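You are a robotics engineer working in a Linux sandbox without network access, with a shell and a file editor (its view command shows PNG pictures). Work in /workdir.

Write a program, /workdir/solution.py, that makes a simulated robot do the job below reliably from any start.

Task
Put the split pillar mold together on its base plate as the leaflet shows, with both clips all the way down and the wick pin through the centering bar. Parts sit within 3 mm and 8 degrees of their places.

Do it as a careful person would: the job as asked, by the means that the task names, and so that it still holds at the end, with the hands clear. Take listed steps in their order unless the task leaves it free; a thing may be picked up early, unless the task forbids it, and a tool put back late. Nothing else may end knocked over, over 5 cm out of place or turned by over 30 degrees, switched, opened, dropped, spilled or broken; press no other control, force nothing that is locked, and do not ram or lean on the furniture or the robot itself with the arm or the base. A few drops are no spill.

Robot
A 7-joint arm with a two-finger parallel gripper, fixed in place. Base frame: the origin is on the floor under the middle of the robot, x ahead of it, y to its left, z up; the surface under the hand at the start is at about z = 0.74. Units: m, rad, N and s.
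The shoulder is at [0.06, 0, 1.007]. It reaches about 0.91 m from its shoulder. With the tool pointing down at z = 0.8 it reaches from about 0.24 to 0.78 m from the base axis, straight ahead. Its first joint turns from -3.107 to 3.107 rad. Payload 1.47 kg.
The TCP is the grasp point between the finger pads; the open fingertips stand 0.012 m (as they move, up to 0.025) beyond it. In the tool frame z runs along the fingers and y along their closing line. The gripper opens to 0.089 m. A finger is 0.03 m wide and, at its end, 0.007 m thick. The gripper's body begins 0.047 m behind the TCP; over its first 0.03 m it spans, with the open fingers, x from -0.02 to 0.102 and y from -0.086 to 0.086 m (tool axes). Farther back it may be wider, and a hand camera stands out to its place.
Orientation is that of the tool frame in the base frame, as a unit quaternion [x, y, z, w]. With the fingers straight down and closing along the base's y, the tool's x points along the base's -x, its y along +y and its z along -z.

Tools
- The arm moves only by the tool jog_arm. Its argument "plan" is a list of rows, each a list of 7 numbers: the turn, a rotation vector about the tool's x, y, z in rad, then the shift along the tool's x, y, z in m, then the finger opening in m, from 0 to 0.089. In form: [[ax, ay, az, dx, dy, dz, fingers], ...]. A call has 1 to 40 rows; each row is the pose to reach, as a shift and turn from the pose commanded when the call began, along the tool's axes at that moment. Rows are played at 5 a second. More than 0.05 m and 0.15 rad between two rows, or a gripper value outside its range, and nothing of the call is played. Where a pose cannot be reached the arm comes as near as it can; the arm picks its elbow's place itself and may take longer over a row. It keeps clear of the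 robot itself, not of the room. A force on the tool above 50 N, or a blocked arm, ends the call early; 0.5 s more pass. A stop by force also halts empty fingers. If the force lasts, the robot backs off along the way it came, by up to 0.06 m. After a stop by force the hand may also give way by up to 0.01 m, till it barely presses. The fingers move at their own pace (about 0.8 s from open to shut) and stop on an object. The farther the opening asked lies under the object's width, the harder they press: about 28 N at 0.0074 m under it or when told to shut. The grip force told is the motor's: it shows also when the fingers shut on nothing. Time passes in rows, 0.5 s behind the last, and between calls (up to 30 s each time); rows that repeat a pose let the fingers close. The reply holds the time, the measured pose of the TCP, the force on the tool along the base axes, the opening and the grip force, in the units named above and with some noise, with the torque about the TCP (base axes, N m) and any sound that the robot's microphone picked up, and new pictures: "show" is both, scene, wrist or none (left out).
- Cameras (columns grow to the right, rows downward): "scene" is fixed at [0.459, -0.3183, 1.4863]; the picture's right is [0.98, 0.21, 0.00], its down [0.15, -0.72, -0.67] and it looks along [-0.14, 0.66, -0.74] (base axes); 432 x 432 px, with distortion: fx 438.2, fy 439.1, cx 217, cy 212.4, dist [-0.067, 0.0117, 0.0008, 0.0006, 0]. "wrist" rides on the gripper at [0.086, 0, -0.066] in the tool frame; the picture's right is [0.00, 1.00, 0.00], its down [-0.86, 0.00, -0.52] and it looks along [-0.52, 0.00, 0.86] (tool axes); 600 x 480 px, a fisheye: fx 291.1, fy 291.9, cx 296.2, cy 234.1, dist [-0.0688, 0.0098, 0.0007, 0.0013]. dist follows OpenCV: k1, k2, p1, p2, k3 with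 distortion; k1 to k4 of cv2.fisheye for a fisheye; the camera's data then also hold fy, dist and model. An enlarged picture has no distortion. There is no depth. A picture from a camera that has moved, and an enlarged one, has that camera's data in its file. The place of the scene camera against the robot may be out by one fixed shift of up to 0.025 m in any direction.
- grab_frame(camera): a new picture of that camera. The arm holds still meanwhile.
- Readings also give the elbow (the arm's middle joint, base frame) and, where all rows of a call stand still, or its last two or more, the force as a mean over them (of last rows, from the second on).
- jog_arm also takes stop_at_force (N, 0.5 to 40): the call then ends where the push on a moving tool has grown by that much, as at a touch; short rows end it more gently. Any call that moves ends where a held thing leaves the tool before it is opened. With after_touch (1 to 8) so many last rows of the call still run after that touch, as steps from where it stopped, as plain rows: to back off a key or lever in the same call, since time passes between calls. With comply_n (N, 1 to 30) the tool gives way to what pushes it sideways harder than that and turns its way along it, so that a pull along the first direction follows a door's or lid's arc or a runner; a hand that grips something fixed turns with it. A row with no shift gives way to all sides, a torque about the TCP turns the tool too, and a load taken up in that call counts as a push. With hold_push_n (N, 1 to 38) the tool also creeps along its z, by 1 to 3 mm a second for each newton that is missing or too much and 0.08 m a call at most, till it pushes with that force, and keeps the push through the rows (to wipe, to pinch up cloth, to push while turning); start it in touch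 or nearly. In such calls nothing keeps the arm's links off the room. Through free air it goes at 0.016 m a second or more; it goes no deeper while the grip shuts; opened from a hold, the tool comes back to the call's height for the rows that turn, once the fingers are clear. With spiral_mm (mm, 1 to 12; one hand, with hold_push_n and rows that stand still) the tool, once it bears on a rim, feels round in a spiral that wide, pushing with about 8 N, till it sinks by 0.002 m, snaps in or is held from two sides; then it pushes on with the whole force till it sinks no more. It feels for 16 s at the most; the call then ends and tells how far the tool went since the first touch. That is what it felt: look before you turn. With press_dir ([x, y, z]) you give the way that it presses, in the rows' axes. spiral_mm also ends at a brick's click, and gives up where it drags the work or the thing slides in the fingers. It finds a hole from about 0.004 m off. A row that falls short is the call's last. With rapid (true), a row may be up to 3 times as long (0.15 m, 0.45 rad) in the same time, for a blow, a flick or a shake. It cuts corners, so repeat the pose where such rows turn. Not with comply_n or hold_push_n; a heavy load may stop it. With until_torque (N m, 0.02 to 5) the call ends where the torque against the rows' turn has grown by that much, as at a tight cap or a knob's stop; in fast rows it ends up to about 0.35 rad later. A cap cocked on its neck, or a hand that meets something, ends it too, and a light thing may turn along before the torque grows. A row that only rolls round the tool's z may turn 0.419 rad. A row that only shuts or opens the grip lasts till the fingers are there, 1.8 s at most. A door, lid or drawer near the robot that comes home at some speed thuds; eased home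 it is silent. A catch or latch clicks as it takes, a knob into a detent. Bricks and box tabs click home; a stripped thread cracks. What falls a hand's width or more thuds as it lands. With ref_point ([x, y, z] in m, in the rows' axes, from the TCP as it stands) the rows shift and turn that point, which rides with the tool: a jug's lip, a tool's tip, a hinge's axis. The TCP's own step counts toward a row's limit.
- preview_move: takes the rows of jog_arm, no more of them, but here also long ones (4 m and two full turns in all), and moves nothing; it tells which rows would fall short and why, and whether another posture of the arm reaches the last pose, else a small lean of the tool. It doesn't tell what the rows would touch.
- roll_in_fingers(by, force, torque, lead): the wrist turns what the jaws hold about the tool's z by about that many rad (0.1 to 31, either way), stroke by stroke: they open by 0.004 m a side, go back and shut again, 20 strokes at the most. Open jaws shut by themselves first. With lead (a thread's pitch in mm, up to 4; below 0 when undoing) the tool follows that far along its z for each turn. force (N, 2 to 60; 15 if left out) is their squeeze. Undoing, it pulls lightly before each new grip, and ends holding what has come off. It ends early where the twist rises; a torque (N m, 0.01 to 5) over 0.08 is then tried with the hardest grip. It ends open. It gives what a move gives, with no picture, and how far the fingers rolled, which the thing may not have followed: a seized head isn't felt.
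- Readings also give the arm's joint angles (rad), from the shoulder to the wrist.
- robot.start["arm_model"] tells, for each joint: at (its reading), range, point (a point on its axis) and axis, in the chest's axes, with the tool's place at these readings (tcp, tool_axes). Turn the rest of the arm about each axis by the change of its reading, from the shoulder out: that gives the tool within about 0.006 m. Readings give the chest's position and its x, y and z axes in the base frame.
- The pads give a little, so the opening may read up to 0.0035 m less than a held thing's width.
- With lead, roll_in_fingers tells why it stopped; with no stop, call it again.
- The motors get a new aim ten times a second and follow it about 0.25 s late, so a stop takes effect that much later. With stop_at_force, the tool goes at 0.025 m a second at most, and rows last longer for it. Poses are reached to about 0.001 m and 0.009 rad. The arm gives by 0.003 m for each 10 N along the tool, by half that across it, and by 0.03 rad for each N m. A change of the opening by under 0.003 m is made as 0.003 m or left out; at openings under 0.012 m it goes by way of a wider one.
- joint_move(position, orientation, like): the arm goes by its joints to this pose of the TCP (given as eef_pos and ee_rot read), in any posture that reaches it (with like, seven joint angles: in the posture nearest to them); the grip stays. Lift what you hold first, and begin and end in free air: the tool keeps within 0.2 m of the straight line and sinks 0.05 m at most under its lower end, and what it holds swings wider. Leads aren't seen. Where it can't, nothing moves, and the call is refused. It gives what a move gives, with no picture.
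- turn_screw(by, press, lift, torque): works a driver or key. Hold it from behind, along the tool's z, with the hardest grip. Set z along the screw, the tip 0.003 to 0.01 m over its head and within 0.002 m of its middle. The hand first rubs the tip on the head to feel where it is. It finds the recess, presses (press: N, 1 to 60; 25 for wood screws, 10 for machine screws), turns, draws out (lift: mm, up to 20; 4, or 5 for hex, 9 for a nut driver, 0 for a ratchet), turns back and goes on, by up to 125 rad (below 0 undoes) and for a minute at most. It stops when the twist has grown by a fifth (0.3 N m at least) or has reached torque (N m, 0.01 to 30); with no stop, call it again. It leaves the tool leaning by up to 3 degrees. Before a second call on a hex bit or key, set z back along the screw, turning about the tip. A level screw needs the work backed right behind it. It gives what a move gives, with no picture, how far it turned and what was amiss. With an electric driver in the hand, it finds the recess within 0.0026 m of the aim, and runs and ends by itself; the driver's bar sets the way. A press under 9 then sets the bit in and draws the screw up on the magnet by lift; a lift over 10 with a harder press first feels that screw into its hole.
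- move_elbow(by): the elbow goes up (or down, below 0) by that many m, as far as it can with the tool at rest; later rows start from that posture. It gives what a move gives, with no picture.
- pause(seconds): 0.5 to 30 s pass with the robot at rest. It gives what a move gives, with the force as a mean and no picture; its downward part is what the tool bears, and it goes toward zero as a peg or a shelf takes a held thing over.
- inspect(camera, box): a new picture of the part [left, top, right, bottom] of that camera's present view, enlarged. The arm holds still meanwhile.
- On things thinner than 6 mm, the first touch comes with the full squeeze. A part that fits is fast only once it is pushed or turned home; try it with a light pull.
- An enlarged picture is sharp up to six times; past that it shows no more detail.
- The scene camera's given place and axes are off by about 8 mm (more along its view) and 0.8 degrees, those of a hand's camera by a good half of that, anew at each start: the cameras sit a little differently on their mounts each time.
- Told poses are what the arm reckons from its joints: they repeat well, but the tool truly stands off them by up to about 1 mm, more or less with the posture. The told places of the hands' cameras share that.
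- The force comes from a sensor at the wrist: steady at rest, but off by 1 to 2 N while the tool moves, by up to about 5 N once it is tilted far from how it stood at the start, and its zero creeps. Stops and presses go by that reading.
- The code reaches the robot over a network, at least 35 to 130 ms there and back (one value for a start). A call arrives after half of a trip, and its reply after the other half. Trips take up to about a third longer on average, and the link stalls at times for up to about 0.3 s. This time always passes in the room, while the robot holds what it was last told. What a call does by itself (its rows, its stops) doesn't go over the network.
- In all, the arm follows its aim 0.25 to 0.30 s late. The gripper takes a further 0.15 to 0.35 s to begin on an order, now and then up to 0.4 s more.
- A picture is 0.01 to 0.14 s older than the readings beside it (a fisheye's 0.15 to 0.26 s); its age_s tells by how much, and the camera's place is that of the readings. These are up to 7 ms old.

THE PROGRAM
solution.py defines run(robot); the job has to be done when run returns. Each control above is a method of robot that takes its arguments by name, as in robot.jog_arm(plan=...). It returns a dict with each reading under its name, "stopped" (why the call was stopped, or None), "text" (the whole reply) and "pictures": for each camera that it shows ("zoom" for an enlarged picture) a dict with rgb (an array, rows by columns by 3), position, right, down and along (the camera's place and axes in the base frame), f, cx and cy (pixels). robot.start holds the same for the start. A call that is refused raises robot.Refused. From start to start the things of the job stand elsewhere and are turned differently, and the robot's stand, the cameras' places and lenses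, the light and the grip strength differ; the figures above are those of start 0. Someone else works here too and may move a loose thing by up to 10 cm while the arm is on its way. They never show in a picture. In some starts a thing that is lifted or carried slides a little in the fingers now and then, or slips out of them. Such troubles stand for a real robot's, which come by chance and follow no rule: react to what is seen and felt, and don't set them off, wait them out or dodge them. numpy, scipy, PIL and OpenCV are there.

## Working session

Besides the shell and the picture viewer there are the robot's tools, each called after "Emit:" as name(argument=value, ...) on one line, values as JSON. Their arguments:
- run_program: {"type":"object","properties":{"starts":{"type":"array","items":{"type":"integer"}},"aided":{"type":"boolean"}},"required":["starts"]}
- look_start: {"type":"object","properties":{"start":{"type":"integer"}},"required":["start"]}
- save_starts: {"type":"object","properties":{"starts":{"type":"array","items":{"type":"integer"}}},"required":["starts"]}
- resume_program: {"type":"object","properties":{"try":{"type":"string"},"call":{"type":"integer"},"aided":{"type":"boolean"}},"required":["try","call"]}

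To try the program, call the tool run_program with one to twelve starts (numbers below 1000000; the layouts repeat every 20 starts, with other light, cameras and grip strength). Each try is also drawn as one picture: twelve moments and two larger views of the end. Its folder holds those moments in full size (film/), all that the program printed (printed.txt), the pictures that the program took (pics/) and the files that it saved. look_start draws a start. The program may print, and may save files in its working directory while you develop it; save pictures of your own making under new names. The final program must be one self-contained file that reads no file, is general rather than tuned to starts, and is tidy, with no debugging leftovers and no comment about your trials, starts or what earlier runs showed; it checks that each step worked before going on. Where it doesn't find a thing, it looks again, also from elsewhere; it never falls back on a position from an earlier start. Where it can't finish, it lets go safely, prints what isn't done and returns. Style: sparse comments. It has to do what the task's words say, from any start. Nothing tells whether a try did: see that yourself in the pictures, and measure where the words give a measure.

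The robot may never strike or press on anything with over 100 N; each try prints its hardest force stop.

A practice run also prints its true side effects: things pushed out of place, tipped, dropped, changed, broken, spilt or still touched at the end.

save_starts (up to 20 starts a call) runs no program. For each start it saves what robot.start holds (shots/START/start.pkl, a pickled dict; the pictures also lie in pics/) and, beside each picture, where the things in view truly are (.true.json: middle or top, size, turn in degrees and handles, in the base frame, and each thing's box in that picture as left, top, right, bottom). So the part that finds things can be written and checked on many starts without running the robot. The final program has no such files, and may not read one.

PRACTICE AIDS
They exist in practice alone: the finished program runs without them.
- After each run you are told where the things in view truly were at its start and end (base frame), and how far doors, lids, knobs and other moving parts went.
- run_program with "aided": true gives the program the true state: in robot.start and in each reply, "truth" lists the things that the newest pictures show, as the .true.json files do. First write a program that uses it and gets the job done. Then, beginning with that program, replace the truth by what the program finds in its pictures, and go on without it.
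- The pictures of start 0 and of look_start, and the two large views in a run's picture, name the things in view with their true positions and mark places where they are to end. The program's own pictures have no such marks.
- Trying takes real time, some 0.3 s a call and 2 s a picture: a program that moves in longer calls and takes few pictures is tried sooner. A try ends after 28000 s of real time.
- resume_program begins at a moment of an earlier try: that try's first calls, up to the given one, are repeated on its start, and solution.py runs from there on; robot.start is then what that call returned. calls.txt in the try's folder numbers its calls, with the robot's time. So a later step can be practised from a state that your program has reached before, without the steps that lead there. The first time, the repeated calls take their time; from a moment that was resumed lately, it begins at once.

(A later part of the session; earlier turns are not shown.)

```bash
cd /workdir/dev && cat p5_find.py p6_parts.py p7_bench.py
```

```text
# ---------------------------------------------------------------- finding things on the table

def fingers(view):
    """The hand's pieces in the frame of its camera."""
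    T = inv(view.cam) @ view.tool
    return [apply(T, b) for b in finger_bodies(view.opening)]


def from_above(view, X, Y, z, pitch):
    """The picture laid on a grid at the height z, and where it shows anything."""
    mask = np.ones((view.h, view.w), np.uint8)
    for corners in fingers(view):
        outline = cv2.convexHull(np.clip(view.pixels(corners), -5000, 5000).astype(np.int32))
        cv2.fillConvexPoly(mask, outline, 0)
    mask = cv2.erode(mask, np.ones((int(0.04 * view.f[0]),) * 2, np.uint8))
    mask[:3] = mask[-3:] = mask[:, :3] = mask[:, -3:] = 0
    uv = view.project(np.stack([X, Y, np.full_like(X, z)], -1)).astype(np.float32)
    blur = max(0.3, 0.4 * pitch * view.f[0] / (view.cam[2, 3] - z))
    rgb = cv2.remap(cv2.GaussianBlur(view.rgb.astype(np.float32), (0, 0), blur), uv, None, cv2.INTER_LINEAR)
    return rgb, cv2.remap(mask, uv, None, cv2.INTER_NEAREST) > 0


class Grid:
    def __init__(self, low, high, pitch):
        self.low, self.pitch = np.asarray(low[:2]), pitch
        self.X, self.Y = np.meshgrid(np.arange(low[0], high[0], pitch), np.arange(low[1], high[1], pitch))

    def layers(self, views, z):
        """For each view: the part of the grid that it covers, its picture there, and where that is valid."""
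        for view in views:
            rays = (box((0, view.w), (0, view.h), (0,))[:, :2] - view.c) / view.f
            rays = np.c_[rays, np.ones(4)] @ view.cam[:3, :3].T
            hits = view.cam[:3, 3] + rays * (z - view.cam[2, 3]) / np.minimum(rays[:, 2:], -0.2)
            (x0, y0), (x1, y1) = np.maximum(self.cell([hits.min(0), hits.max(0)]), 0)
            area = np.s_[y0:y1, x0:x1]
            if min(self.X[area].shape) > 8:
                yield (area, *from_above(view, self.X[area], self.Y[area], z, self.pitch))

    def cell(self, P):
        return np.round((np.asarray(P)[..., :2] - self.low) / self.pitch).astype(int)

    def read(self, values, P):
        i, j = np.clip(self.cell(P), 0, np.array(values.shape[::-1]) - 1).T
        return values[j, i]


def extent(views):
    eyes = np.array([v.cam[:3, 3] for v in views])
    return eyes.min(0) - 0.35, eyes.max(0) + 0.35


def edge_strength(rgb, cue, directions):
    """For each direction, how clearly the colour changes by `cue` that way."""
    colour = np.log(cv2.GaussianBlur(rgb, (0, 0), 0.6) + 12)
    gx, gy = (cv2.Sobel(colour, cv2.CV_32F, *d) / 3 for d in ((1, 0), (0, 1)))
    if cue.any():
        g = gx @ cue + 1j * (gy @ cue)
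    else:
        mix = np.array([[0.24, 0.24, 0.24], [1.0, -1.0, 0.0], [0.58, 0.58, -1.15]]).T
        g = np.sqrt(((gx @ mix + 1j * (gy @ mix)) ** 2).sum(2))
    size = np.abs(g) + 1e-9
    maps = []
    for a in directions:
        c = (g.real * np.cos(a) + g.imag * np.sin(a)) / size
        c = np.maximum(c, 0) ** 2 if cue.any() else c * c
        maps.append(cv2.dilate((c * c * size / (size + 0.12)).astype(np.float32), np.ones((3, 3), np.uint8)))
    return np.array(maps)


def candidates(views, shape, rest, low, high, pitch, yaws, count):
    """The likeliest poses, between the corners low and high, of a shape that lies as `rest`."""
    P, way, cues = edge_points(shape, inv(hand((0, 0, 20), 0)) @ rest)
    P, way = apply(rest, P), way @ rest[:3, :3].T
    z = np.median(P[P[:, 2] >= np.percentile(P[:, 2], 50), 2])
    keep = (np.abs(P[:, 2] - z) < 0.012) & (np.abs(way[:, 2]) < 0.5)
    keep = np.flatnonzero(keep)[::max(1, keep.sum() // 60)]
    P, inward, cues = P[keep], np.arctan2(-way[keep, 0], way[keep, 1]), cues[keep]
    kinds, which = np.unique(cues, axis=0, return_inverse=True)
    pad = int(np.abs(P[:, :2]).max() * 1.42 / pitch) + 2
    grid = Grid(np.asarray(low[:2]) - pad * pitch, np.asarray(high[:2]) + pad * pitch, pitch)
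    directions = np.arange(16) * PI / 8
    maps = np.zeros((len(kinds), 16, *grid.X.shape), np.float32)
    seen = np.zeros(grid.X.shape, np.float32)
    for area, rgb, valid in grid.layers(views, z):
        seen[area] += valid
        for m, cue in zip(maps, kinds):
            m[(slice(None), *area)] += edge_strength(rgb, cue, directions) * valid
    maps *= 255 / np.maximum(seen, 1)
    maps = maps.astype(np.uint8)
    h, w = np.array(seen.shape) - 2 * pad
    best, best_yaw = np.zeros((h, w), np.uint16), np.zeros((h, w), np.float32)
    for yaw in yaws:
        total = np.zeros((h, w), np.uint16)
        cells = np.round(apply(upright(0, 0, 0, yaw), P)[:, :2] / pitch).astype(int) + pad
        for (i, j), a, k in zip(cells, inward, which.ravel()):
            total += maps[k, int(round((a + yaw) * 8 / PI)) % 16, j:j + h, i:i + w]
        best_yaw[total > best] = yaw
        best = np.maximum(best, total)
    found, clear = [], int(0.015 / pitch)
    for _ in range(count):
        j, i = np.unravel_index(best.argmax(), best.shape)
        T = upright(grid.X[j + pad, i + pad], grid.Y[j + pad, i + pad], 0, best_yaw[j, i]) @ rest
        found.append((best[j, i] / 255 / len(P), T))
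        best[max(j - clear, 0):j + clear, max(i - clear, 0):i + clear] = 0
    return found


def slid(T, x):
    """The pose T after a shift and a turn on the table."""
    return pose(T[:3, 3] + (x[0], x[1], 0), turn((0, 0, x[2])) @ T[:3, :3])


def fit_on_table(views, shape, T, reach, fine=0.25 * MM, others=()):
    """Refines the place and turn of a shape that rests on the table."""
    blockers = [fingers(v) + [apply(inv(v.cam), b) for b in others] for v in views]
    fit = Fit(lambda x: [(v, shape, inv(v.cam) @ slid(T, x), b) for v, b in zip(views, blockers)],
              [2 * reach, 2 * reach, 0.2], reach, fine)
    fit.pose = slid(T, fit.x)
    return fit


def fit_freely(views, shape, T, reach, fine=0.25 * MM):
    """Refines the whole pose of a shape."""
    at = lambda x: about(apply(T, shape.middle), nudge(x)) @ T
    blockers = [fingers(v) for v in views]
    fit = Fit(lambda x: [(v, shape, inv(v.cam) @ at(x), b) for v, b in zip(views, blockers)],
              [2 * reach] * 3 + [0.3] * 3, reach, fine)
    fit.pose = at(fit.x)
    return fit


class Ground:
    """A map of the bench: where it begins, as seen from the robot, and where unknown things stand on it."""

    def __init__(self, views, low, high):
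        self.grid = grid = Grid(low, high, 0.005)
        layers = [(area, np.log(rgb + 8), valid) for area, rgb, valid in grid.layers(views, TABLE)]
        tints = [np.diff(colour, axis=2) for _, colour, _ in layers]
        wood = np.median(np.vstack([t[l[2]] for t, l in zip(tints, layers)]), axis=0)
        bare = np.zeros(grid.X.shape, np.uint8)
        for (area, _, valid), tint in zip(layers, tints):
            bare[area] |= valid & (np.abs(tint - wood) < [0.1, 0.17]).all(2)
        bare = cv2.morphologyEx(bare, cv2.MORPH_CLOSE, np.ones((3, 3), np.uint8))
        bare = cv2.morphologyEx(bare, cv2.MORPH_OPEN, np.ones((5, 5), np.uint8))
        _, labels, stats, _ = cv2.connectedComponentsWithStats(bare)
        top = labels == 1 + stats[1:, cv2.CC_STAT_AREA].argmax()
        ray, radius = (np.arctan2(grid.Y, grid.X) * 25 + 80).astype(int), np.hypot(grid.X, grid.Y)
        edge = np.full(160, np.inf)
        np.minimum.at(edge, ray[top], radius[top])
        self.bench = radius >= edge[ray]
        self.taken = (self.bench & ~top).astype(np.uint8)
        self.inland = cv2.distanceTransform(self.bench.astype(np.uint8), cv2.DIST_L2, 3) * grid.pitch

    def forget(self, p, radius):
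        cv2.circle(self.taken, self.grid.cell(p).tolist(), int(radius / self.grid.pitch), 0, -1)

    def relief(self, solids):
        """The height of the bench with these convex solids on it, each widened by 2 cm."""
        height = (TABLE + 0.18 * self.taken).astype(np.float32)
        for corners in solids:
            mask = cv2.fillConvexPoly(np.zeros_like(self.taken), cv2.convexHull(self.grid.cell(corners).astype(np.int32)), 1)
            height = np.maximum(height, mask * np.float32(corners[:, 2].max()))
        return cv2.dilate(height, cv2.getStructuringElement(cv2.MORPH_ELLIPSE, (9, 9)))

    def free_spots(self, relief, allowed, size):
        """Spots among the allowed cells with this much room round them, the roomiest first."""
        room = cv2.distanceTransform((self.bench & (relief < TABLE + MM)).astype(np.uint8), cv2.DIST_L2, 3)
        room *= self.grid.pitch * allowed
        spots = []
        while len(spots) < 8 and room.max() > size:
            j, i = np.unravel_index(room.argmax(), room.shape)
            spots.append(np.array([self.grid.X[j, i], self.grid.Y[j, i], TABLE]))
            cv2.circle(room, (int(i), int(j)), int(0.05 / self.grid.pitch), 0, -1)
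        return spots


# ---------------------------------------------------------------- the parts and their seats

class Grip:
    """A way to take a part to its seat (mm): the point between the two faces, the hand's heading, their
    distance, the opening on the way in, and where the point lies on the pad (along it and from its tip)."""

    def __init__(self, point, heading, width, gap, pad, cost=0, pitches=(0, 0.1, -0.1, 0.2, -0.2, 0.3, -0.3, 0.4, 0.5)):
        self.point, self.pad = np.array(point) * MM, np.array(pad) * MM
        self.heading, self.width, self.gap, self.cost, self.pitches = heading, width * MM, gap * MM, cost, pitches

    def hand(self, pitch):
        """The pose of the hand in the part's frame."""
        x = self.pad[0] or -0.008 * np.clip(pitch / 0.2, -1, 1)
        return hand(self.point, self.heading, pitch) @ pose((-x, 0, self.pad[1] - reach_of_fingers(self.width)))


class Faces:
    """Two faces to take a part by however it lies (mm): the hand's heading, their distance, the opening
    on the way in, and two corners of the patch midway between them."""

    def __init__(self, heading, width, gap, low, high, cost=0):
        self.heading, self.width, self.gap, self.cost = heading, width * MM, gap * MM, cost
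        self.patch = lattice(low, high, 2.5) * MM

    def hand(self, heading, pitch, clear):
        """The hand in the part's frame that covers most of the patch while it is clear, and the share covered."""
        G = hand(self.patch.mean(0), heading, pitch) @ pose((0, 0, -reach_of_fingers(self.width)))
        tips = lattice((-0.03, 0, -0.03), (0.03, 0, 0.03), 0.0015)
        Q = apply(inv(hand(self.patch.mean(0), heading, pitch)), self.patch) - tips[:, None]
        share = ((np.abs(Q[..., 0]) < 0.014) & (np.abs(Q[..., 2] + 0.018) < 0.017)).mean(1)
        share *= (share * len(self.patch) > 3) & clear(apply(G, hand_corners(self.width) + tips[:, None]))
        k = np.argmax(share - np.linalg.norm(tips, axis=1) * (share > 0))
        return G @ pose(tips[k]), share[k]


class Kind:
    """A kind of part. `turns` counts its turns about the upright that look alike, `tips` are the turns
    that leave it lying, and a two-ended part is the same upside down."""

    def __init__(self, name, shape, turns, grips=(), faces=(), tips=(), two_ended=False, foot=0, top=None):
        self.name, self.shape, self.grips, self.faces, self.two_ended = name, shape, grips, faces, two_ended
        self.top = top or shape
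        self.corners, self.height = shape.corners, shape.corners[:, 2].max()
        self.radius = np.hypot(self.corners[:, 0], self.corners[:, 1]).max()
        self.turns, self.round = turns, turns > 2
        self.spins = [upright(0, 0, 0, a) for a in np.arange(turns) * 2 * PI / turns]
        self.rests = [pose(UP * (TABLE + foot * MM)), *map(shape.lying, tips)]

    def yaws(self, rest):
        if abs(rest[2, 2]) < 0.99:
            return np.arange(0, 2 * PI, min(0.2, 0.004 / self.shape.size))
        return [0.0] if self.round else np.arange(0, 2 * PI / self.turns, min(0.2, 0.004 / self.radius))

    def flipped(self, T):
        return T @ about(self.shape.middle, pose(R=turn((PI, 0, 0))))

    def settled(self, T):
        """The pose T, set exactly on the table if it nearly rests there."""
        if self.two_ended and T[2, 2] < -0.7:
            T = self.flipped(T)
        if self.round:
            T = T @ upright(0, 0, 0, -np.arctan2(T[2, 0], T[2, 1]))
        for rest in self.rests:
            X = upright(0, 0, 0, yaw_of(T @ inv(rest))) @ rest
            X = shifted(X, (apply(T, self.shape.middle) - apply(X, self.shape.middle)) * (1, 1, 0))
            if np.abs(apply(X, self.corners) - apply(T, self.corners)).max() < 0.003:
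                return X
        return T


SIDE, BACK, OVER = (PI / 2, 0, 0), (-PI / 2, 0, 0), (PI, 0, 0)
PLATE = Kind('base plate', plate_shape(), 2)
SEAL = Kind('seal', seal_shape(), 24, [Grip((0, 0, 10), 0, 39, 56, (0, 5))],
            [Faces(0, 39, gap, (0, 0, 2), (0, 0, 14), cost) for gap, cost in ((54, 0), (46, 2))], [SIDE], True)
PIN = Kind('wick pin', pin_shape(), 24,
           [Grip((0, 0, 112), 0, 4, 26, (0, 15)),
            *(Grip((0, 0, z), 0, 4, 16, (-11.5, 3.5), 3, (-0.8, -0.9, -1.0)) for z in (85, 70, 105))],
           [Faces(0, 4, 16, (0, 0, z), (0, 0, z + 30), k) for k, z in enumerate((35, 60, 90))], [(1.66, 0, 0)], foot=14)
HALF = Kind('half', half_shape(), 1,
            [Grip((0, 1, 94), -PI / 2, 48.5, 62, (-11.5, 5.5)), Grip((0, 1, 94), PI / 2, 48.5, 62, (11.5, 5.5), 2)],
            [Faces(PI / 2, 71.6, gap, (0, 0.5, 42), (0, 4.5, 74), cost) for gap, cost in ((86, 0), (78, 2))],
            [SIDE, BACK], top=rim_shape())
CLIP = Kind('clip', clip_shape(), 1, [Grip((0, 0, 43), PI, 17.5, 32, (-8, 13)), Grip((0, 0, 49), 0, 17.5, 32, (10, 9), 4)],
            [Faces(heading, width, width + 10, (-x, -y, z), (x, y, z + 30)) for z in (1, 27)
             for heading, width, x, y in ((0, 17.5, 5.5, 0), (PI / 2, 12.7, 0, 8))],
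            [SIDE, (0, PI / 2, 0), (0, -PI / 2, 0)], True)
COLLAR = Kind('collar', collar_shape(), 24, [Grip((0, 0, 14), 0, 56.5, 72, (0, 8))],
              [Faces(0, 56.5, gap, (0, 0, 1), (0, 0, 26.5), cost) for gap, cost in ((71, 0), (63, 2))], [SIDE, OVER])
BAR = Kind('centering bar', bar_shape(), 2, [Grip((0, 0, 12.5), 0, 16, 32, (0, 4.8))],
           [Faces(PI / 2, 79.6, 89, (0, -7.5, 0.5), (0, 7.5, 16)),
            *(Faces(0, 16, 26, (x - 14, 0, 9), (x + 14, 0, 16), 6) for x in (0, -24, 24)),
            Faces(PI / 2, 79.6, 85, (0, -7.5, 0.5), (0, 7.5, 16), 2)], [SIDE, OVER])
HOLDER = Shape([Body(lathe((42, -14), (42, 8)))])
THROAT = throat_shape()


class Seat:
    """Where a part ends on the plate, how high over that it is free, and the force that stops it."""

    def __init__(self, kind, x, z, yaw, free, force, push_fit=False):
        self.kind, self.free, self.force, self.push_fit = kind, free * MM, force, push_fit
        self.pose = upright(0, 0, 0.013, yaw) @ pose((x * MM, 0, z * MM))
        self.part = None


def leaflet_steps():
    return [[Seat(SEAL, 0, 0, 0, free=8, force=5, push_fit=True)],
            [Seat(PIN, 0, 8, 0, free=9, force=5)],
            [Seat(HALF, 0, 0, yaw, free=19, force=6) for yaw in (0, PI)],
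            [Seat(CLIP, 33.6, 18, yaw, free=70, force=8, push_fit=True) for yaw in (0, PI)],
            [Seat(COLLAR, 0, 89, 0, free=12, force=6)],
            [Seat(BAR, 0, 110.4, 0, free=30, force=5)]]


class Part:
    def __init__(self, kind):
        self.kind, self.pose, self.seat = kind, None, None
        self.misses = []

    @property
    def middle(self):
        return apply(self.pose, self.kind.shape.middle)

    @property
    def solids(self):
        return [apply(self.pose, b.corners) for b in self.kind.shape.bodies]


class Plan:
    """A way to move a part: the grip, the hand in the part's frame, and where the part ends,
    which is a pose on the plate if there is a seat and a pose on the table if there is none."""

    def __init__(self, cost, grip, hand, goal, seat=None):
        self.cost, self.grip, self.hand, self.goal, self.seat = cost, grip, hand, goal, seat


# ---------------------------------------------------------------- what is where

class Bench:
    """Knows where the parts are, and moves the camera to find out."""
    FREE = TABLE + 0.18
    GOOD = 0.42

    def __init__(self, robot):
        self.arm = Arm(robot)
        self.chain = self.arm.chain
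        self.steps = leaflet_steps()
        self.seats = [seat for step in self.steps for seat in step]
        self.parts = [Part(seat.kind) for seat in self.seats]
        self.plate = Part(PLATE)
        self.holder = self.ground = self.held = self.in_hand = None
        self.calibrated = False
        self.chance = np.random.default_rng(0)
        scene = View(robot.start['pictures']['scene']).told
        self.ahead = self.chain.azimuth(scene[:3, 3] + scene[:3, 2] * (TABLE - scene[2, 3]) / scene[2, 2])

    def within_reach(self, H):
        """The pose H, leaning outward as far as is needed to reach it."""
        az = self.chain.azimuth(H[:3, 3])
        for lean in np.arange(0, 0.55, 0.1):
            X = pose(H[:3, 3], turn(lean * np.array([np.sin(az), -np.cos(az), 0])) @ H[:3, :3])
            if self.chain.solve(X) is not None:
                return X
        return None

    def over(self, H):
        """The pose over H at which the hand and what it holds pass above everything."""
        lowest = H[2, 3] - 0.03
        if self.held:
            lowest = min(lowest, apply(H @ self.in_hand, self.held.kind.corners)[:, 2].min())
        high = shifted(H, UP * max(0, self.FREE - lowest))
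        X = self.within_reach(high)
        if X is None:
            X = self.within_reach(pose(self.chain.around(self.chain.azimuth(H[:3, 3]), 0.6, high[2, 3]), H[:3, :3]))
        return X

    def rise(self):
        X = self.over(self.arm.aim)
        if X is not None and X[2, 3] > self.arm.aim[2, 3] + MM:
            self.arm.move(X)

    def go(self, H):
        """Travels through free air to H. Returns whether the hand arrived."""
        if H is None or self.chain.solve(H) is None:
            return False
        self.rise()
        if self.arm.travel(H):
            return True
        az = self.chain.azimuth(self.arm.aim[:3, 3] + H[:3, 3])
        self.arm.travel(hand(self.chain.around(az, 0.45, TABLE + 0.33), az + PI))
        return self.arm.travel(H)

    def pictures(self, H, spots, margin):
        """Goes to H and returns a picture of each spot, or none if the arm cannot get there."""
        if not self.go(H):
            return []
        self.arm.move()
        return [self.arm.look(spot, margin) for spot in spots]

    def overview(self, az, radius):
        """The pose from which the camera looks straight down on this spot."""
        return self.within_reach(hand(self.chain.around(az, np.clip(radius - 0.04, 0.34, 0.68), TABLE + 0.32), az + PI, 0.54))

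    def surveys(self):
        """Looks the bench over, each time wider and from other places. Yields the pictures."""
        for radius, span in ((0.5, 0.9), (0.42, 1.2), (0.62, 1.1)):
            azimuths = self.ahead + np.linspace(-span, span, 1 + int(round(2 * span / 0.3)))
            if self.chain.azimuth(self.arm.aim[:3, 3]) > self.ahead:
                azimuths = azimuths[::-1]
            views = []
            for az in azimuths:
                spots = [self.chain.around(az, radius + d, TABLE) for d in (-0.1, 0.15)]
                views += self.pictures(self.overview(az, radius), spots, 0.17)
            if views:
                yield views

    def is_twin(self, part, T):
        """Whether the pose T is that of the other part of this kind."""
        return any(np.linalg.norm(p.middle - apply(T, p.kind.shape.middle)) < 0.015
                   for p in self.parts if p is not part and p.kind is part.kind and p.pose is not None)

    def matches(self, part, views, rests, more=()):
        """Likely poses of a part that lies in one of these ways, each with its score, the best first."""
        kind, coarse = part.kind, 2.4 if part is self.plate else 1
        guesses = [g for rest in rests
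                   for g in candidates(views, kind.shape, rest, *extent(views), 1.25 * MM * coarse, kind.yaws(rest), 6)]
        found = []
        for match, T in (*guesses, *((0.5, T) for T in more)):
            near = [v for v in views if v.inside(v.project(apply(T, kind.shape.middle)), -30)]
            if near and not self.is_twin(part, T):
                fit = fit_on_table(near, kind.shape, T, 3 * MM * coarse, 0.5 * MM * coarse)
                found.append((match * fit.score * 0.8 ** sum(apart(X, T) < 0.01 for X in part.misses), fit.pose))
        return sorted(found, key=lambda f: -f[0])

    def detect(self, part, views):
        """Sets the pose of a part that stands upright in these pictures. Returns whether it does."""
        found = self.matches(part, views, part.kind.rests[:1])
        if found and found[0][0] > 0.27:
            part.pose = found[0][1]
        return part.pose is not None

    def calibrate(self, views):
        """Finds the true place of the hand's camera from pictures of the plate from all sides."""
        P = self.plate.pose
        near = [v for v in views if v.inside(v.project(P[:3, 3]))]
        for k, heading in enumerate(self.chain.azimuth(P[:3, 3]) + PI + np.linspace(-2.4, 2.4, 5)):
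            H = self.within_reach(hand(P[:3, 3] + UP * (0.26 if k % 2 else 0.21), heading))
            near += self.pictures(H, [apply(P, PLATE.corners)], 0.02)
        mount = self.arm.mount
        fit = Fit(lambda x: [(v, PLATE.shape, inv(v.tool @ mount @ nudge(x[3:])) @ slid(P, x), fingers(v)) for v in near],
                  [0.01, 0.01, 0.05, 0.005, 0.005, 0.007, 0.008, 0.008, 0.008], 16 * MM, 0.3 * MM)
        self.calibrated = fit.score > self.GOOD
        if not self.calibrated:
            self.plate.misses.append(P)
            self.plate.pose = None
            return
        self.arm.mount, self.plate.pose = mount @ nudge(fit.x[3:]), slid(P, fit.x)
        for view in views:
            view.cam = view.tool @ self.arm.mount

    def find_all(self):
        for views in self.surveys():
            for _ in range(3):
                if not self.calibrated and self.detect(self.plate, views):
                    self.calibrate(views)
            if self.calibrated:
                self.ground = self.ground or Ground(views, *extent(views))
                if all([p.pose is not None or self.detect(p, views) for p in self.parts]):
                    break
        if not self.calibrated:
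            raise GiveUp('the base plate was not found')
        self.take_stock()

    def take_stock(self):
        """Notes the pin's holder, and takes the known things off the map of unknown ones."""
        for p in (self.plate, *self.parts):
            if p.pose is not None:
                self.ground.forget(p.middle, p.kind.radius + 0.025)
                if p.kind is PIN and p.pose[2, 2] > 0.99 and apart(p.pose, self.plate.pose) > 0.05:
                    self.holder = p.pose
                    self.ground.forget(p.middle, 0.06)

    def examine(self, part, T):
        """Looks from all sides at what may be a part near the pose T. Returns how well it fits, and its pose."""
        kind, shape = part.kind, part.kind.shape
        spot, views = apply(T, shape.middle), []
        lowest = max(TABLE + 0.21, spot[2] + 0.12) if not self.held else TABLE + 0.33
        for heading in self.chain.azimuth(spot) + PI + np.array([-2.3, -0.8, 0.8, 2.3]):
            H = hand(np.r_[spot[:2] - 0.05 * np.array([np.cos(heading), np.sin(heading)]), lowest], heading)
            views += self.pictures(self.within_reach(H), [spot], shape.size + 0.025)
        if not views:
            return 0, T
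        base = max(0, apply(T, shape.corners)[:, 2].min() - TABLE)
        guesses = [T] + [X for rest in kind.rests for z in (0, 0.012, 0.024)
                         for _, X in candidates(views, shape, shifted(rest, UP * (base + z)), spot - 0.03, spot + 0.03,
                                                1.5 * MM, kind.yaws(rest), 2)]
        fits = [fit_freely(views, shape, X, 6 * MM, 0.4 * MM) for X in guesses]
        worth = lambda fit: fit.score * (not self.is_twin(part, fit.pose))
        best = max(fits, key=worth)
        for _ in range(20):
            if worth(best) < 0.55:
                shake = nudge(self.chance.normal(0, [0.005] * 3 + [0.25] * 3))
                X = about(apply(best.pose, shape.middle), shake) @ best.pose
                best = max(best, fit_freely(views, shape, X, 6 * MM, 0.4 * MM), key=worth)
        T = best.pose
        if kind is COLLAR:
            T = max(T, kind.flipped(T), key=lambda X: Fit(
                lambda x: [(v, THROAT, inv(v.cam) @ X @ pose(x), ()) for v in views], [0.0005] * 3, MM, 0.4 * MM).score)
        return worth(best), kind.settled(T)

    def find_again(self, part, spot):
        """Looks for a part that is not where it was: round this spot first, then all over the bench."""
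        def sweeps():
            az, radius = self.chain.azimuth(spot), self.chain.radius(spot)
            yield [v for side in (-0.06, 0.06)
                   for v in self.pictures(self.overview(az + side / radius, radius), [np.r_[spot[:2], TABLE]], 0.2)]
            yield from self.surveys()

        part.pose, best = None, (0, None)
        seats = [self.plate.pose @ s.pose for s in self.seats if s.kind is part.kind and not s.part]
        for views in filter(None, sweeps()):
            tried = []
            for match, T in self.matches(part, views, part.kind.rests, seats):
                middle = apply(T, part.kind.shape.middle)
                if match > 0.14 and len(tried) < 3 and all(np.linalg.norm(middle - p) > 0.03 for p in tried):
                    tried.append(middle)
                    best = max(best, self.examine(part, T), key=lambda found: found[0])
                    if best[0] > 0.45:
                        break
            if best[0] > 0.38:
                part.pose = best[1]
                return self.take_stock()
        raise GiveUp(f'the {part.kind.name} was not found')

    def move_plate(self, T):
        for p in self.parts:
            if p.seat:
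                p.pose = T @ p.seat.pose
        self.plate.pose = T

    def see(self, part, reach):
        """Refines the place and turn of a part at rest. Returns whether it is there."""
        others = []
        if part is self.plate:
            others = [solid for p in self.parts if p.seat for solid in p.solids]
            if self.held:
                others += [apply(self.arm.tool @ self.in_hand, b.corners) for b in self.held.kind.shape.bodies]
        view = self.arm.look(apply(part.pose, part.kind.corners), 0.006 + reach)
        fits = [fit_on_table([view], part.kind.shape, part.pose, r, others=others) for r in (reach, 3 * reach)]
        fit = max(fits, key=lambda f: f.score)
        expected = np.linalg.norm(fit.x[:2]) < 0.003
        if fit.score < (0.75 if expected else 1) * self.GOOD or fit.count < 25:
            return False
        if part is self.plate:
            self.move_plate(fit.pose)
        part.pose = fit.pose
        return True

    def see_plate(self):
        """Brings the pose of the plate up to date. Returns whether that took no search."""
        if self.see(self.plate, 3 * MM):
            return True
        before = self.plate.pose
        self.find_again(self.plate, before[:3, 3])
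        turned = abs(wrap(yaw_of(self.plate.pose) - yaw_of(before))) > PI / 2
        self.move_plate(self.plate.pose @ upright(0, 0, 0, PI * turned))
        return False

    def inspect_seat(self, part, home):
        """Measures a part against its place `home` on the plate. Returns whether it sits there, or None if unseen."""
        arm, kind = self.arm, part.kind
        for swing in (0, 1.0, -2.0):
            top = apply(self.plate.pose @ home, (0, 0, kind.height))
            if swing or apart(arm.aim, pose(top)) > 0.06:
                self.go(self.over(hand(top, heading_of(arm.aim) + swing)))
            arm.move()
            self.see(self.plate, 3 * MM)
            T = self.plate.pose @ home
            view = arm.look(apply(T, kind.corners), 0.012)
            blockers = fingers(view)
            fits = [Fit(lambda x: [(view, kind.top, inv(view.cam) @ T @ nudge(x + (0, 0, z, 0, 0, 0)), blockers)],
                        [0.001, 0.001, 0.005, 0.03, 0.03, 0.05], 3 * MM) for z in (0, 0.006)]
            k = int(fits[1].score > fits[0].score + 0.03)
            if fits[k].score > self.GOOD:
                x = fits[k].x + (0, 0, 0.006 * k, 0, 0, 0)
                part.pose = T @ nudge(x)
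                return bool(np.hypot(*x[:2]) < 0.0025 and np.linalg.norm(x[3:]) < 0.1 and x[2] < 0.005)
        return None
```

```bash
cd /workdir/dev && cat p8_plan.py p9_job.py
```

```text
# ---------------------------------------------------------------- grips and routes

class Planner:
    """Finds ways to move one part, with everything else standing as the bench knows it."""

    def __init__(self, bench, part):
        self.bench, self.chain, self.ground, self.part, self.kind = bench, bench.chain, bench.ground, part, part.kind
        self.plate = bench.plate.pose
        others = [p for p in bench.parts if p is not part and p.pose is not None]
        loose = [(p.kind.shape, p.pose) for p in others if not p.seat]
        built = [(p.kind.shape, p.pose) for p in (bench.plate, *others) if p is bench.plate or p.seat]
        if bench.holder is not None:
            loose.append((HOLDER, bench.holder))
        self.loose = np.vstack([np.zeros((1, 3))] + [columns(*thing) for thing in loose])
        self.built = np.vstack([columns(*thing) for thing in built])
        self.relief = self.ground.relief([apply(T, b.corners) for shape, T in loose + built for b in shape.bodies])

    def clear(self, corners):
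        """Whether the hand's corners stay over the table, the plate and its rim."""
        x, y, z = np.moveaxis(apply(inv(self.plate), corners), -1, 0)
        z = z - 0.013 * ((np.abs(x) < 0.0655) & (np.abs(y) < 0.0505)) - 0.0066 * (np.hypot(x, y) < 0.03)
        return (z[..., :16].min(-1) > 0.0008) & (z[..., 16:].min(-1) > 0.005)

    def risk(self, H, grip, seating=False):
        """The cost of bringing the hand down to H."""
        boxes = hand_boxes(grip.gap)
        room = min(clearance(self.loose, H, boxes), clearance(self.built, H, boxes[2 * seating:]))
        if room < 0.002 or not (seating or self.clear(apply(H, hand_corners(grip.width)))):
            return np.inf
        if seating and clearance(self.built, H, hand_boxes(grip.width)[:2]) < 0.001:
            room = 0.005
        rim = [(x, y, -0.06) for x in (0.07, 0.1, 0.13) for y in (-0.03, 0, 0.03)]
        rim += [(0, s * (grip.gap / 2 + y), -0.04) for s in (1, -1) for y in (0.03, 0.055)]
        unknown = self.ground.grid.read(self.ground.taken, apply(H, rim)).mean()
        return np.interp(room, (0.002, 0.005, 0.025), (8, 3, 0)) + 6 * unknown

    def strain(self, H, lift):
        """The cost of the arm's posture from H to `lift` over it."""
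        postures = [self.chain.solve(shifted(H, UP * z)) for z in (0, lift)]
        if any(q is None for q in postures):
            return np.inf
        if H[2, 2] > -0.8:
            under = self.chain.underside(postures[0])
            if (under[:, 2] < self.ground.grid.read(self.relief, under) + 0.008).any() or self.bench.over(H) is None:
                return np.inf
        return 2 * max(abs(q[2]) for q in postures)

    def whim(self):
        """A random cost that grows with the failures, so that the same grip is not tried over and over."""
        return self.bench.chance.random() * 1.5 * len(self.part.misses)

    def to_seat(self, seat):
        """The cheapest way to take the part to a seat, or None."""
        kind, T = self.kind, self.part.pose
        az = self.chain.azimuth(T[:3, 3])
        options = []
        for grip in kind.grips:
            for pitch in grip.pitches:
                G = grip.hand(pitch)
                for spin in kind.spins:
                    H = T @ spin @ G
                    if abs(H[2, 1]) < 0.5 and H[2, 2] < -0.5:
                        cost = grip.cost + 10 * abs(pitch) + 10 * abs(H[2, 1]) + 0.2 * np.cos(heading_of(H) - az) ** 2
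                        options.append((cost + self.risk(H, grip) + self.whim(), grip, spin, G))
        best = Plan(np.inf, None, None, None)
        for cost, grip, spin, G in sorted(options, key=lambda o: o[0]):
            if cost >= best.cost:
                break
            begin = T @ spin @ G
            cost += self.strain(begin, 0.06)
            if cost >= best.cost:
                continue
            ends = [(self.plate @ seat.pose @ s @ G, s) for s in kind.spins]
            ends = [(self.risk(H, grip, True) + 0.1 * abs(wrap(heading_of(H) - heading_of(begin))), H, s) for H, s in ends]
            for more, H, s in sorted(ends, key=lambda e: e[0]):
                if cost + more < best.cost:
                    more += self.strain(H, seat.free + 0.04)
                if cost + more < best.cost:
                    best = Plan(cost + more, grip, spin @ G, seat.pose @ s @ inv(spin), seat)
        return best if best.grip else None

    def turnovers(self):
        """Yields grips that can set the part down, with their cost and the hand's pitch at the end."""
        kind, T = self.kind, self.part.pose
        down, ways = -T[2, :3], 12 if kind.round else 2
        for faces in kind.faces:
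            for heading in faces.heading + PI / 2 * kind.round + np.arange(ways) * 2 * PI / ways:
                ahead, askew, _ = down @ turn((0, 0, heading))
                for pitch in (0, 0.2, -0.2, -0.35, -0.45, -0.55, 0.4, 0.7, 1.1) if abs(askew) < 0.6 else ():
                    angle = np.arctan2(-ahead, -down[2]) + pitch
                    for quarters in (-1, 1) if kind is PIN else (-1, 0, 1, 2):
                        end = wrap(angle - quarters * PI / 2)
                        if not -0.56 < end < 1.4:
                            continue
                        X = kind.shape.lying(rotvec(hand(UP, 0, end) @ inv(hand(UP, heading, angle))))
                        G, share = faces.hand(heading, angle, lambda P: self.clear(apply(T, P)) & self.clear(apply(X, P)))
                        if share and clearance(kind.corners, G, hand_boxes(faces.gap)[2:]) > 0.003:
                            to_go = quarters % 2 if kind.two_ended else abs(quarters)
                            cost = faces.cost + 25 * to_go + 3 * (abs(pitch) + abs(end)) + 10 * abs(askew) - 5 * share
                            yield cost + self.risk(T @ G, faces) + self.whim(), faces, G, X

    def aside(self):
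        """The cheapest way to set the part down on a free spot, as near to upright as one grip allows, or None."""
        grid = self.ground.grid
        radius = self.chain.radius((grid.X, grid.Y))
        near = np.hypot(grid.X - self.plate[0, 3], grid.Y - self.plate[1, 3]) < 0.4
        spots = self.ground.free_spots(self.relief, near & (np.abs(radius - 0.53) < 0.1), self.kind.shape.size)
        best = Plan(np.inf, None, None, None)
        for cost, faces, G, X in sorted(self.turnovers(), key=lambda o: o[0]):
            if cost >= best.cost - 4:
                break
            cost += self.strain(self.part.pose @ G, 0.06)
            for rank, spot in enumerate(spots):
                for swing in (0, 0.6, -0.6, 1.3, -1.3):
                    T = upright(*spot[:2], 0, self.chain.azimuth(spot) + PI + swing) @ X
                    more = 0.3 * rank + abs(swing) + 3 * apart(T, self.part.pose)
                    if cost + more < best.cost:
                        more += self.risk(T @ G, faces)
                    if cost + more < best.cost:
                        more += self.strain(T @ G, 0.08)
                    if cost + more < best.cost:
                        best = Plan(cost + more, faces, G, T)
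        return best if best.grip else None

    def route(self, B):
        """Poses that carry the held part to over the hand pose B, no higher than the things on the way demand."""
        arm, grid = self.bench.arm, self.ground.grid
        A, held = arm.aim, self.bench.in_hand
        boxes = (*hand_boxes(arm.opening), ((-0.12, -0.12, -0.3), (0.12, 0.12, -0.2)))
        points = np.vstack([lattice(low, high, 0.02 if high[2] > -0.1 else 0.04) for low, high in boxes]
                           + [apply(held, lattice(b.corners.min(0), b.corners.max(0), 0.015)) for b in self.kind.shape.bodies])
        way = (B - A)[:3, 3] * (1, 1, 0)
        beside = np.cross(UP, way) / max(np.linalg.norm(way), 0.1)
        t = np.linspace(0, 1, 61)
        short = wrap(heading_of(B) - heading_of(A))
        options = []
        for swing in (short, short - 2 * PI * np.sign(short)):
            lean = rotvec(inv(A) @ upright(0, 0, 0, -swing) @ B)
            for bulge in (0, 0.04, -0.04, 0.08, -0.08, 0.13, -0.13):
                for first, last in ((0, 1), (0, 0.5), (0.5, 1), (0.3, 0.7)):
                    share = np.clip((t - first) / (last - first), 0, 1)
                    P = A[:3, 3] + np.outer(t, way) + np.outer(np.sin(PI * t) * bulge, beside)
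                    path = [pose(p, turn(UP * swing * s) @ A[:3, :3] @ turn(lean * s)) for p, s in zip(P, share)]
                    lifts = [(grid.read(self.relief, Q) - Q[:, 2]).max() for Q in (apply(H, points) for H in path)]
                    z = maximum_filter1d(P[:, 2] + 0.022 + lifts, 5)
                    z[-3:] = np.maximum(z[-3:], B[2, 3])
                    brink = (grid.read(self.ground.inland, P) < 0.05).mean()
                    cost = z.mean() + 0.1 * brink + 0.1 * abs(bulge) + 0.004 * abs(swing) + 0.002 * (last - first < 1)
                    options.append((cost, [pose(np.r_[H[:2, 3], h], H[:3, :3]) for H, h in zip(path, z)]))
        for _, path in sorted(options, key=lambda o: o[0]):
            q = np.array(arm.now['joint angles'])
            limit = max(abs(q[2]), abs(self.chain.solve(B)[2])) + 0.4
            for H in path[::4]:
                q = self.chain.refine(H, q)
                if q is None or abs(q[2]) > limit:
                    break
            else:
                return paced([A, *path])
        return None


def paced(path):
    """Poses along a path, 2 cm or 0.11 rad apart."""
    moves = [np.r_[D[:3, 3], rotvec(D)] for D in (inv(A) @ B for A, B in zip(path, path[1:]))]
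    effort = np.cumsum([0] + [max(np.linalg.norm(v[:3]) / 0.02, np.linalg.norm(v[3:]) / 0.11, 1e-6) for v in moves])
    marks = np.interp(np.linspace(0, effort[-1], 2 + int(effort[-1]))[1:-1], effort, np.arange(len(path)))
    return [path[int(m)] @ nudge(moves[int(m)] * (m % 1)) for m in marks] + [path[-1]]


# ---------------------------------------------------------------- the job

class Job(Bench):
    def __init__(self, robot):
        super().__init__(robot)
        self.plan = self.bias = None

    def see_held(self, standing=False):
        """Measures how the held part sits in the fingers. Returns whether it was made out.

        One picture tells the distance badly; its bias is learnt while the part still stands on its support.
        """
        arm, kind = self.arm, self.held.kind
        view = arm.look(apply(arm.tool @ self.in_hand, kind.corners), 0.008)
        pad = inv(arm.tool) @ upright(*apply(arm.tool, (0, 0, 0.015)), heading_of(arm.tool))
        ray = apply(inv(arm.mount) @ self.in_hand, kind.corners.mean(0))
        ray /= np.linalg.norm(ray)
        if standing:
            self.bias, play, slides = 0.0, [0.002, 0.002, 0.0002, 0.01, 0.004, 0.08, 0.002], [(0, 0)]
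        else:
            play = [0.0003, 0.0003, 0.003, 0.01, 0.005 if kind is PIN else 0.04, 0.02, 0.0015]
            slides = [(0, 0), (-0.006, 0), (-0.013, 0), (0, 0.12), (0, -0.12), (-0.005, 0.25), (-0.005, -0.25)]
        blockers, best = fingers(view), None
        for z, pitch in slides:
            at = lambda x: pad @ nudge(x[:6] + (0, 0, z, 0, pitch, 0)) @ inv(pad) @ self.in_hand
            seen = lambda x: shifted(inv(arm.mount) @ at(x), ray * (self.bias + x[6]))
            fit = Fit(lambda x: [(view, kind.shape, seen(x), blockers)], play, 4 * MM)
            fit.pose = at(fit.x)
            if best is None or fit.score > best.score + 0.05:
                best = fit
            if best.score > 0.55:
                break
        if best.score < 0.75 * self.GOOD:
            return False
        self.in_hand = best.pose
        self.bias += best.x[6] * standing
        return True

    def depth(self, H, part):
        """How far the fingers of the hand at H reach below the top of a part."""
        tips = apply(H, box((-15, 15), (0,), (25,)) * MM)
        return apply(part.pose, part.kind.corners)[:, 2].max() - tips[:, 2].min()

    def pick(self, part, plan):
        """Takes a part up. Returns whether it is in the hand."""
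        arm, before = self.arm, part.pose
        at = lambda lift: shifted(part.pose @ plan.hand, UP * lift)
        depth = self.depth(at(0), part)
        there = self.go(self.over(at(0))) and arm.move(at(depth + 0.04), grip=plan.grip.gap, hold=2)
        there = there and self.see(part, 4 * MM)
        there = there and arm.move(at(depth + 0.012), step=0.01, hold=2) and self.see(part, 2 * MM)
        if there and arm.move(at(depth + 0.008)):
            if not arm.move(at(0), step=0.004, stop_at_force=6):
                there = arm.tool[2, 3] < at(0.002)[2, 3] and arm.move(shifted(arm.aim, UP * 0.002))
            if there:
                arm.move(grip=0, hold=3)
                self.held, self.plan, self.in_hand = part, plan, inv(arm.tool) @ part.pose
                if abs(arm.opening - plan.grip.width) < 0.002 and (self.see_held(standing=True) or not plan.seat):
                    arm.holding = arm.opening
                    arm.move(shifted(arm.aim, UP * 0.02), step=0.005)
                    return True
                self.release()
            arm.move(shifted(arm.aim, UP * (depth + 0.02)), step=0.01)
        part.misses.append(before)
        self.rise()
        arm.move(grip=OPEN, hold=2)
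        self.find_again(part, part.middle)
        return False

    def carry(self, H):
        """Takes the held part to over the hand pose H."""
        path = self.chain.solve(H) is not None and Planner(self, self.held).route(H)
        if not (path and self.arm.follow(path) or self.go(self.over(H))):
            raise GiveUp(f'the arm cannot take the {self.held.kind.name} to its place')

    def release(self):
        """Opens the fingers and lifts them off the part."""
        arm, part = self.arm, self.held
        part.pose = arm.tool @ self.in_hand
        arm.move(grip=self.plan.grip.gap, hold=3)
        self.held = None
        arm.move(shifted(arm.aim, UP * (self.depth(arm.aim, part) + 0.03)), step=0.015)

    def put_down(self, T):
        """Sets the held part down at the pose T."""
        arm, H = self.arm, T @ inv(self.in_hand)
        self.carry(shifted(H, UP * 0.02))
        arm.move(shifted(H, UP * 0.02), step=0.015)
        if not arm.move(shifted(H, UP * -0.004), step=0.002, stop_at_force=5):
            arm.move(shifted(arm.aim, UP * 0.0005))
        self.release()
        self.rise()
        arm.move(grip=OPEN, hold=2)

    def over_seat(self, z, x=0.0, y=0.0, out=0.0):
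        """The hand pose that holds the part z over its seat and `out` beside it, shifted by x and y of the hand.

        The second half leans outward, so that the pads keep off the first, and stays clear of it until it is low.
        """
        D = pose((0, out, z))
        if self.held.kind is HALF and any(p.seat for p in self.parts if p.kind is HALF):
            pads = apply(inv(self.in_hand), box((-15, 15), (0,), (12, 24)) * MM)
            lean = max(0, 0.001 - pads[:, 1].min()) / 0.088
            D = shifted(D, (0, 0.003 * (z > 0.015), 0)) @ about((0, 0.024, 0), pose(R=turn((-lean, 0, 0))))
        H = self.plate.pose @ self.plan.goal @ D @ inv(self.in_hand)
        return shifted(H, turn((0, 0, heading_of(H))) @ (x, y, 0))

    def line_up(self, hover):
        """Brings the held part to hang just over its seat, and measures both."""
        arm, kind = self.arm, self.held.kind
        for _ in range(6):
            if apart(arm.aim, self.over_seat(hover)) > 0.008:
                self.carry(self.over_seat(hover, out=0.06 * (kind is HALF)))
                self.see_held()
                if not self.see_plate():
                    continue
                arm.move(self.over_seat(hover + max(0, (arm.aim - self.over_seat(hover))[2, 3])), step=0.012)
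            arm.move(self.over_seat(hover), step=0.015, hold=2, **({'stop_at_force': 6} if kind is HALF else {}))
            self.see_held()
            if self.see_plate() and np.linalg.norm((arm.aim - self.over_seat(hover))[:3, 3]) < 0.003:
                return
        raise GiveUp(f'the {kind.name} cannot be lined up with its place')

    def insert(self, seat):
        """Lowers the held part into its seat until it touches. Returns how high it then stands."""
        arm, hover = self.arm, seat.free + 0.01
        for x, y in MM * np.array([(0, 0), (0, 0), (1.5, 0), (-1.5, 0), (0, 1.5), (0, -1.5), (3, 0), (-3, 0)]):
            self.line_up(hover)
            arm.move(self.over_seat(hover, x, y))
            for z in (0.017, 0.013, -0.008) if seat.kind is HALF else (-0.008,):
                if not arm.move(self.over_seat(z, x, y), step=0.002, stop_at_force=seat.force):
                    break
            height = (arm.tool - self.over_seat(0))[2, 3]
            if height < (0.0055 if seat.push_fit else 0.0022):
                return height
            arm.move(shifted(arm.aim, UP * (hover - height)), step=0.005)
        raise GiveUp(f'the {seat.kind.name} does not go into its place')

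    def press(self, seat, heading):
        """Pushes a part home with the fingertips. Returns how high it then stands."""
        arm, kind = self.arm, seat.kind
        opening, x = (0.0125, 0.008) if kind is CLIP else (0.02, 0.0)
        H = hand(apply(self.plate.pose @ seat.pose, (x, 0, kind.height)) + UP * reach_of_fingers(opening), heading)
        arm.move(shifted(H, UP * 0.025), grip=opening, hold=3)
        arm.move(shifted(H, UP * 0.008), step=0.01, hold=2)
        height = arm.push(H[2, 3], 38, 18)
        arm.move(shifted(H, UP * 0.002), step=0.004)
        arm.move(shifted(H, UP * 0.045), step=0.015)
        arm.move(grip=OPEN, hold=2)
        return height

    def place(self, part, seat):
        """Puts the held part in its seat and checks that it sits there."""
        height = self.insert(seat)
        self.release()
        if seat.push_fit:
            height = self.press(seat, heading_of(self.arm.aim))
        sits = self.inspect_seat(part, self.plan.goal)
        if sits and height < 0.0022:
            part.pose, part.seat, seat.part = self.plate.pose @ seat.pose, seat, part
        else:
            part.misses.append(part.pose)
            self.find_again(part, part.middle)
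            self.adopt(part)

    def adopt(self, part):
        """Counts a part as placed if close pictures have shown it in an empty seat that takes no pressing."""
        kind = part.kind
        for seat in self.seats:
            if seat.kind is kind and not seat.part and not seat.push_fit:
                ends = [(0, 0, 0), (0, 0, kind.height)] if kind.round else kind.corners
                off = min(np.abs(apply(self.plate.pose @ seat.pose @ s, ends) - apply(part.pose, ends)).max() for s in kind.spins)
                if off < 0.002:
                    part.pose, part.seat, seat.part = self.plate.pose @ seat.pose, seat, part

    def check_mold(self):
        """Makes sure that the parts which could have been knocked out of their seats are still there."""
        placed = {kind: sum(p.kind is kind for p in self.parts if p.seat) for kind in (PIN, HALF, COLLAR, BAR)}
        hidden = {SEAL: placed[PIN], PIN: placed[HALF] > 1, HALF: placed[COLLAR], COLLAR: placed[BAR]}
        self.go(self.over(hand(self.plate.middle, self.chain.azimuth(self.plate.middle) + PI)))
        self.arm.move()
        self.see_plate()
        astray = [p for p in self.parts if p.seat and not hidden.get(p.kind) and not self.inspect_seat(p, p.seat.pose)]
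        for part in astray:
            part.seat.part = part.seat = part.pose = None
        for part in astray:
            self.find_again(part, self.plate.middle)
            self.adopt(part)

    def recover(self):
        """Takes stock after a part has slipped out of the fingers."""
        part, spot = self.held, apply(self.arm.tool @ self.in_hand, self.held.kind.shape.middle)
        print(f'The {part.kind.name} slipped out of the fingers; looking for it.')
        self.held = part.pose = None
        self.arm.move(grip=self.plan.grip.gap, hold=3)
        self.rise()
        self.arm.move(grip=OPEN, hold=2)
        self.check_mold()
        self.find_again(part, spot)
        self.adopt(part)

    def choose(self, seats):
        """The part to move next towards filling these seats, and the plan for it."""
        kind = seats[0].kind
        loose = [p for p in self.parts if not p.seat]
        parts = [p for p in loose if p.kind is kind]
        for part in parts:
            if part.pose is None:
                self.find_again(part, self.plate.middle)
        loose = [p for p in loose if p.pose is not None]
        distance = lambda p, spot: np.linalg.norm((apply(p.pose, p.kind.corners) - spot)[:, :2], axis=1).min()
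        on_plate = [p for p in loose if distance(p, self.plate.middle) < 0.052]
        planners = [Planner(self, p) for p in parts]
        orders = [[(p.part, p.to_seat(s)) for p, s in zip(order, seats)] for order in (planners, planners[::-1])[:len(parts)]]
        pairs = min(orders, key=lambda order: sum(plan.cost if plan else 100 for _, plan in order))
        part, plan = min(pairs, key=lambda pair: (pair[0] not in on_plate, pair[1].cost if pair[1] else -1))
        blocking = [p for p in on_plate if p is not part]
        if plan and not blocking:
            return part, plan
        neighbours = sorted((p for p in loose if distance(p, part.middle) < 0.12), key=lambda p: distance(p, part.middle))
        for p in dict.fromkeys([*blocking, part, *neighbours]):
            way = plan if p is part and plan else Planner(self, p).aside()
            if way:
                return p, way
        raise GiveUp(f'the hand cannot get at the {kind.name}')

    def advance(self, seats):
        part, plan = self.choose(seats)
        if not self.pick(part, plan):
            return
        if plan.seat:
            self.place(part, plan.seat)
            return
        self.put_down(plan.goal)
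        score, part.pose = self.examine(part, part.pose)
        if score < self.GOOD:
            self.find_again(part, part.middle)

    def assemble(self):
        self.find_all()
        for _ in range(40):
            empty = [[seat for seat in step if not seat.part] for step in self.steps]
            if not any(empty):
                self.check_mold()
                if all(seat.part for seat in self.seats):
                    return
                continue
            try:
                self.advance(next(filter(None, empty)))
            except Slipped:
                self.recover()
        raise GiveUp('too many attempts have failed')

    def let_go(self):
        """Sets down what is in the hand, where it came from, and moves the hand clear."""
        if self.held:
            try:
                self.put_down(self.held.pose)
            except Slipped:
                self.held = None
        self.rise()
        self.arm.move(grip=OPEN, hold=2)


def run(robot):
    job = Job(robot)
    try:
        job.assemble()
    except (GiveUp, robot.Refused) as reason:
        print('Stopped:', reason)
    try:
        job.let_go()
    except (GiveUp, robot.Refused) as reason:
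        print('The hand could not be moved clear:', reason)
    missing = [seat.kind.name for seat in job.seats if not seat.part]
    print('Not in place: ' + ', '.join(missing) if missing else 'The mold is put together.')
```

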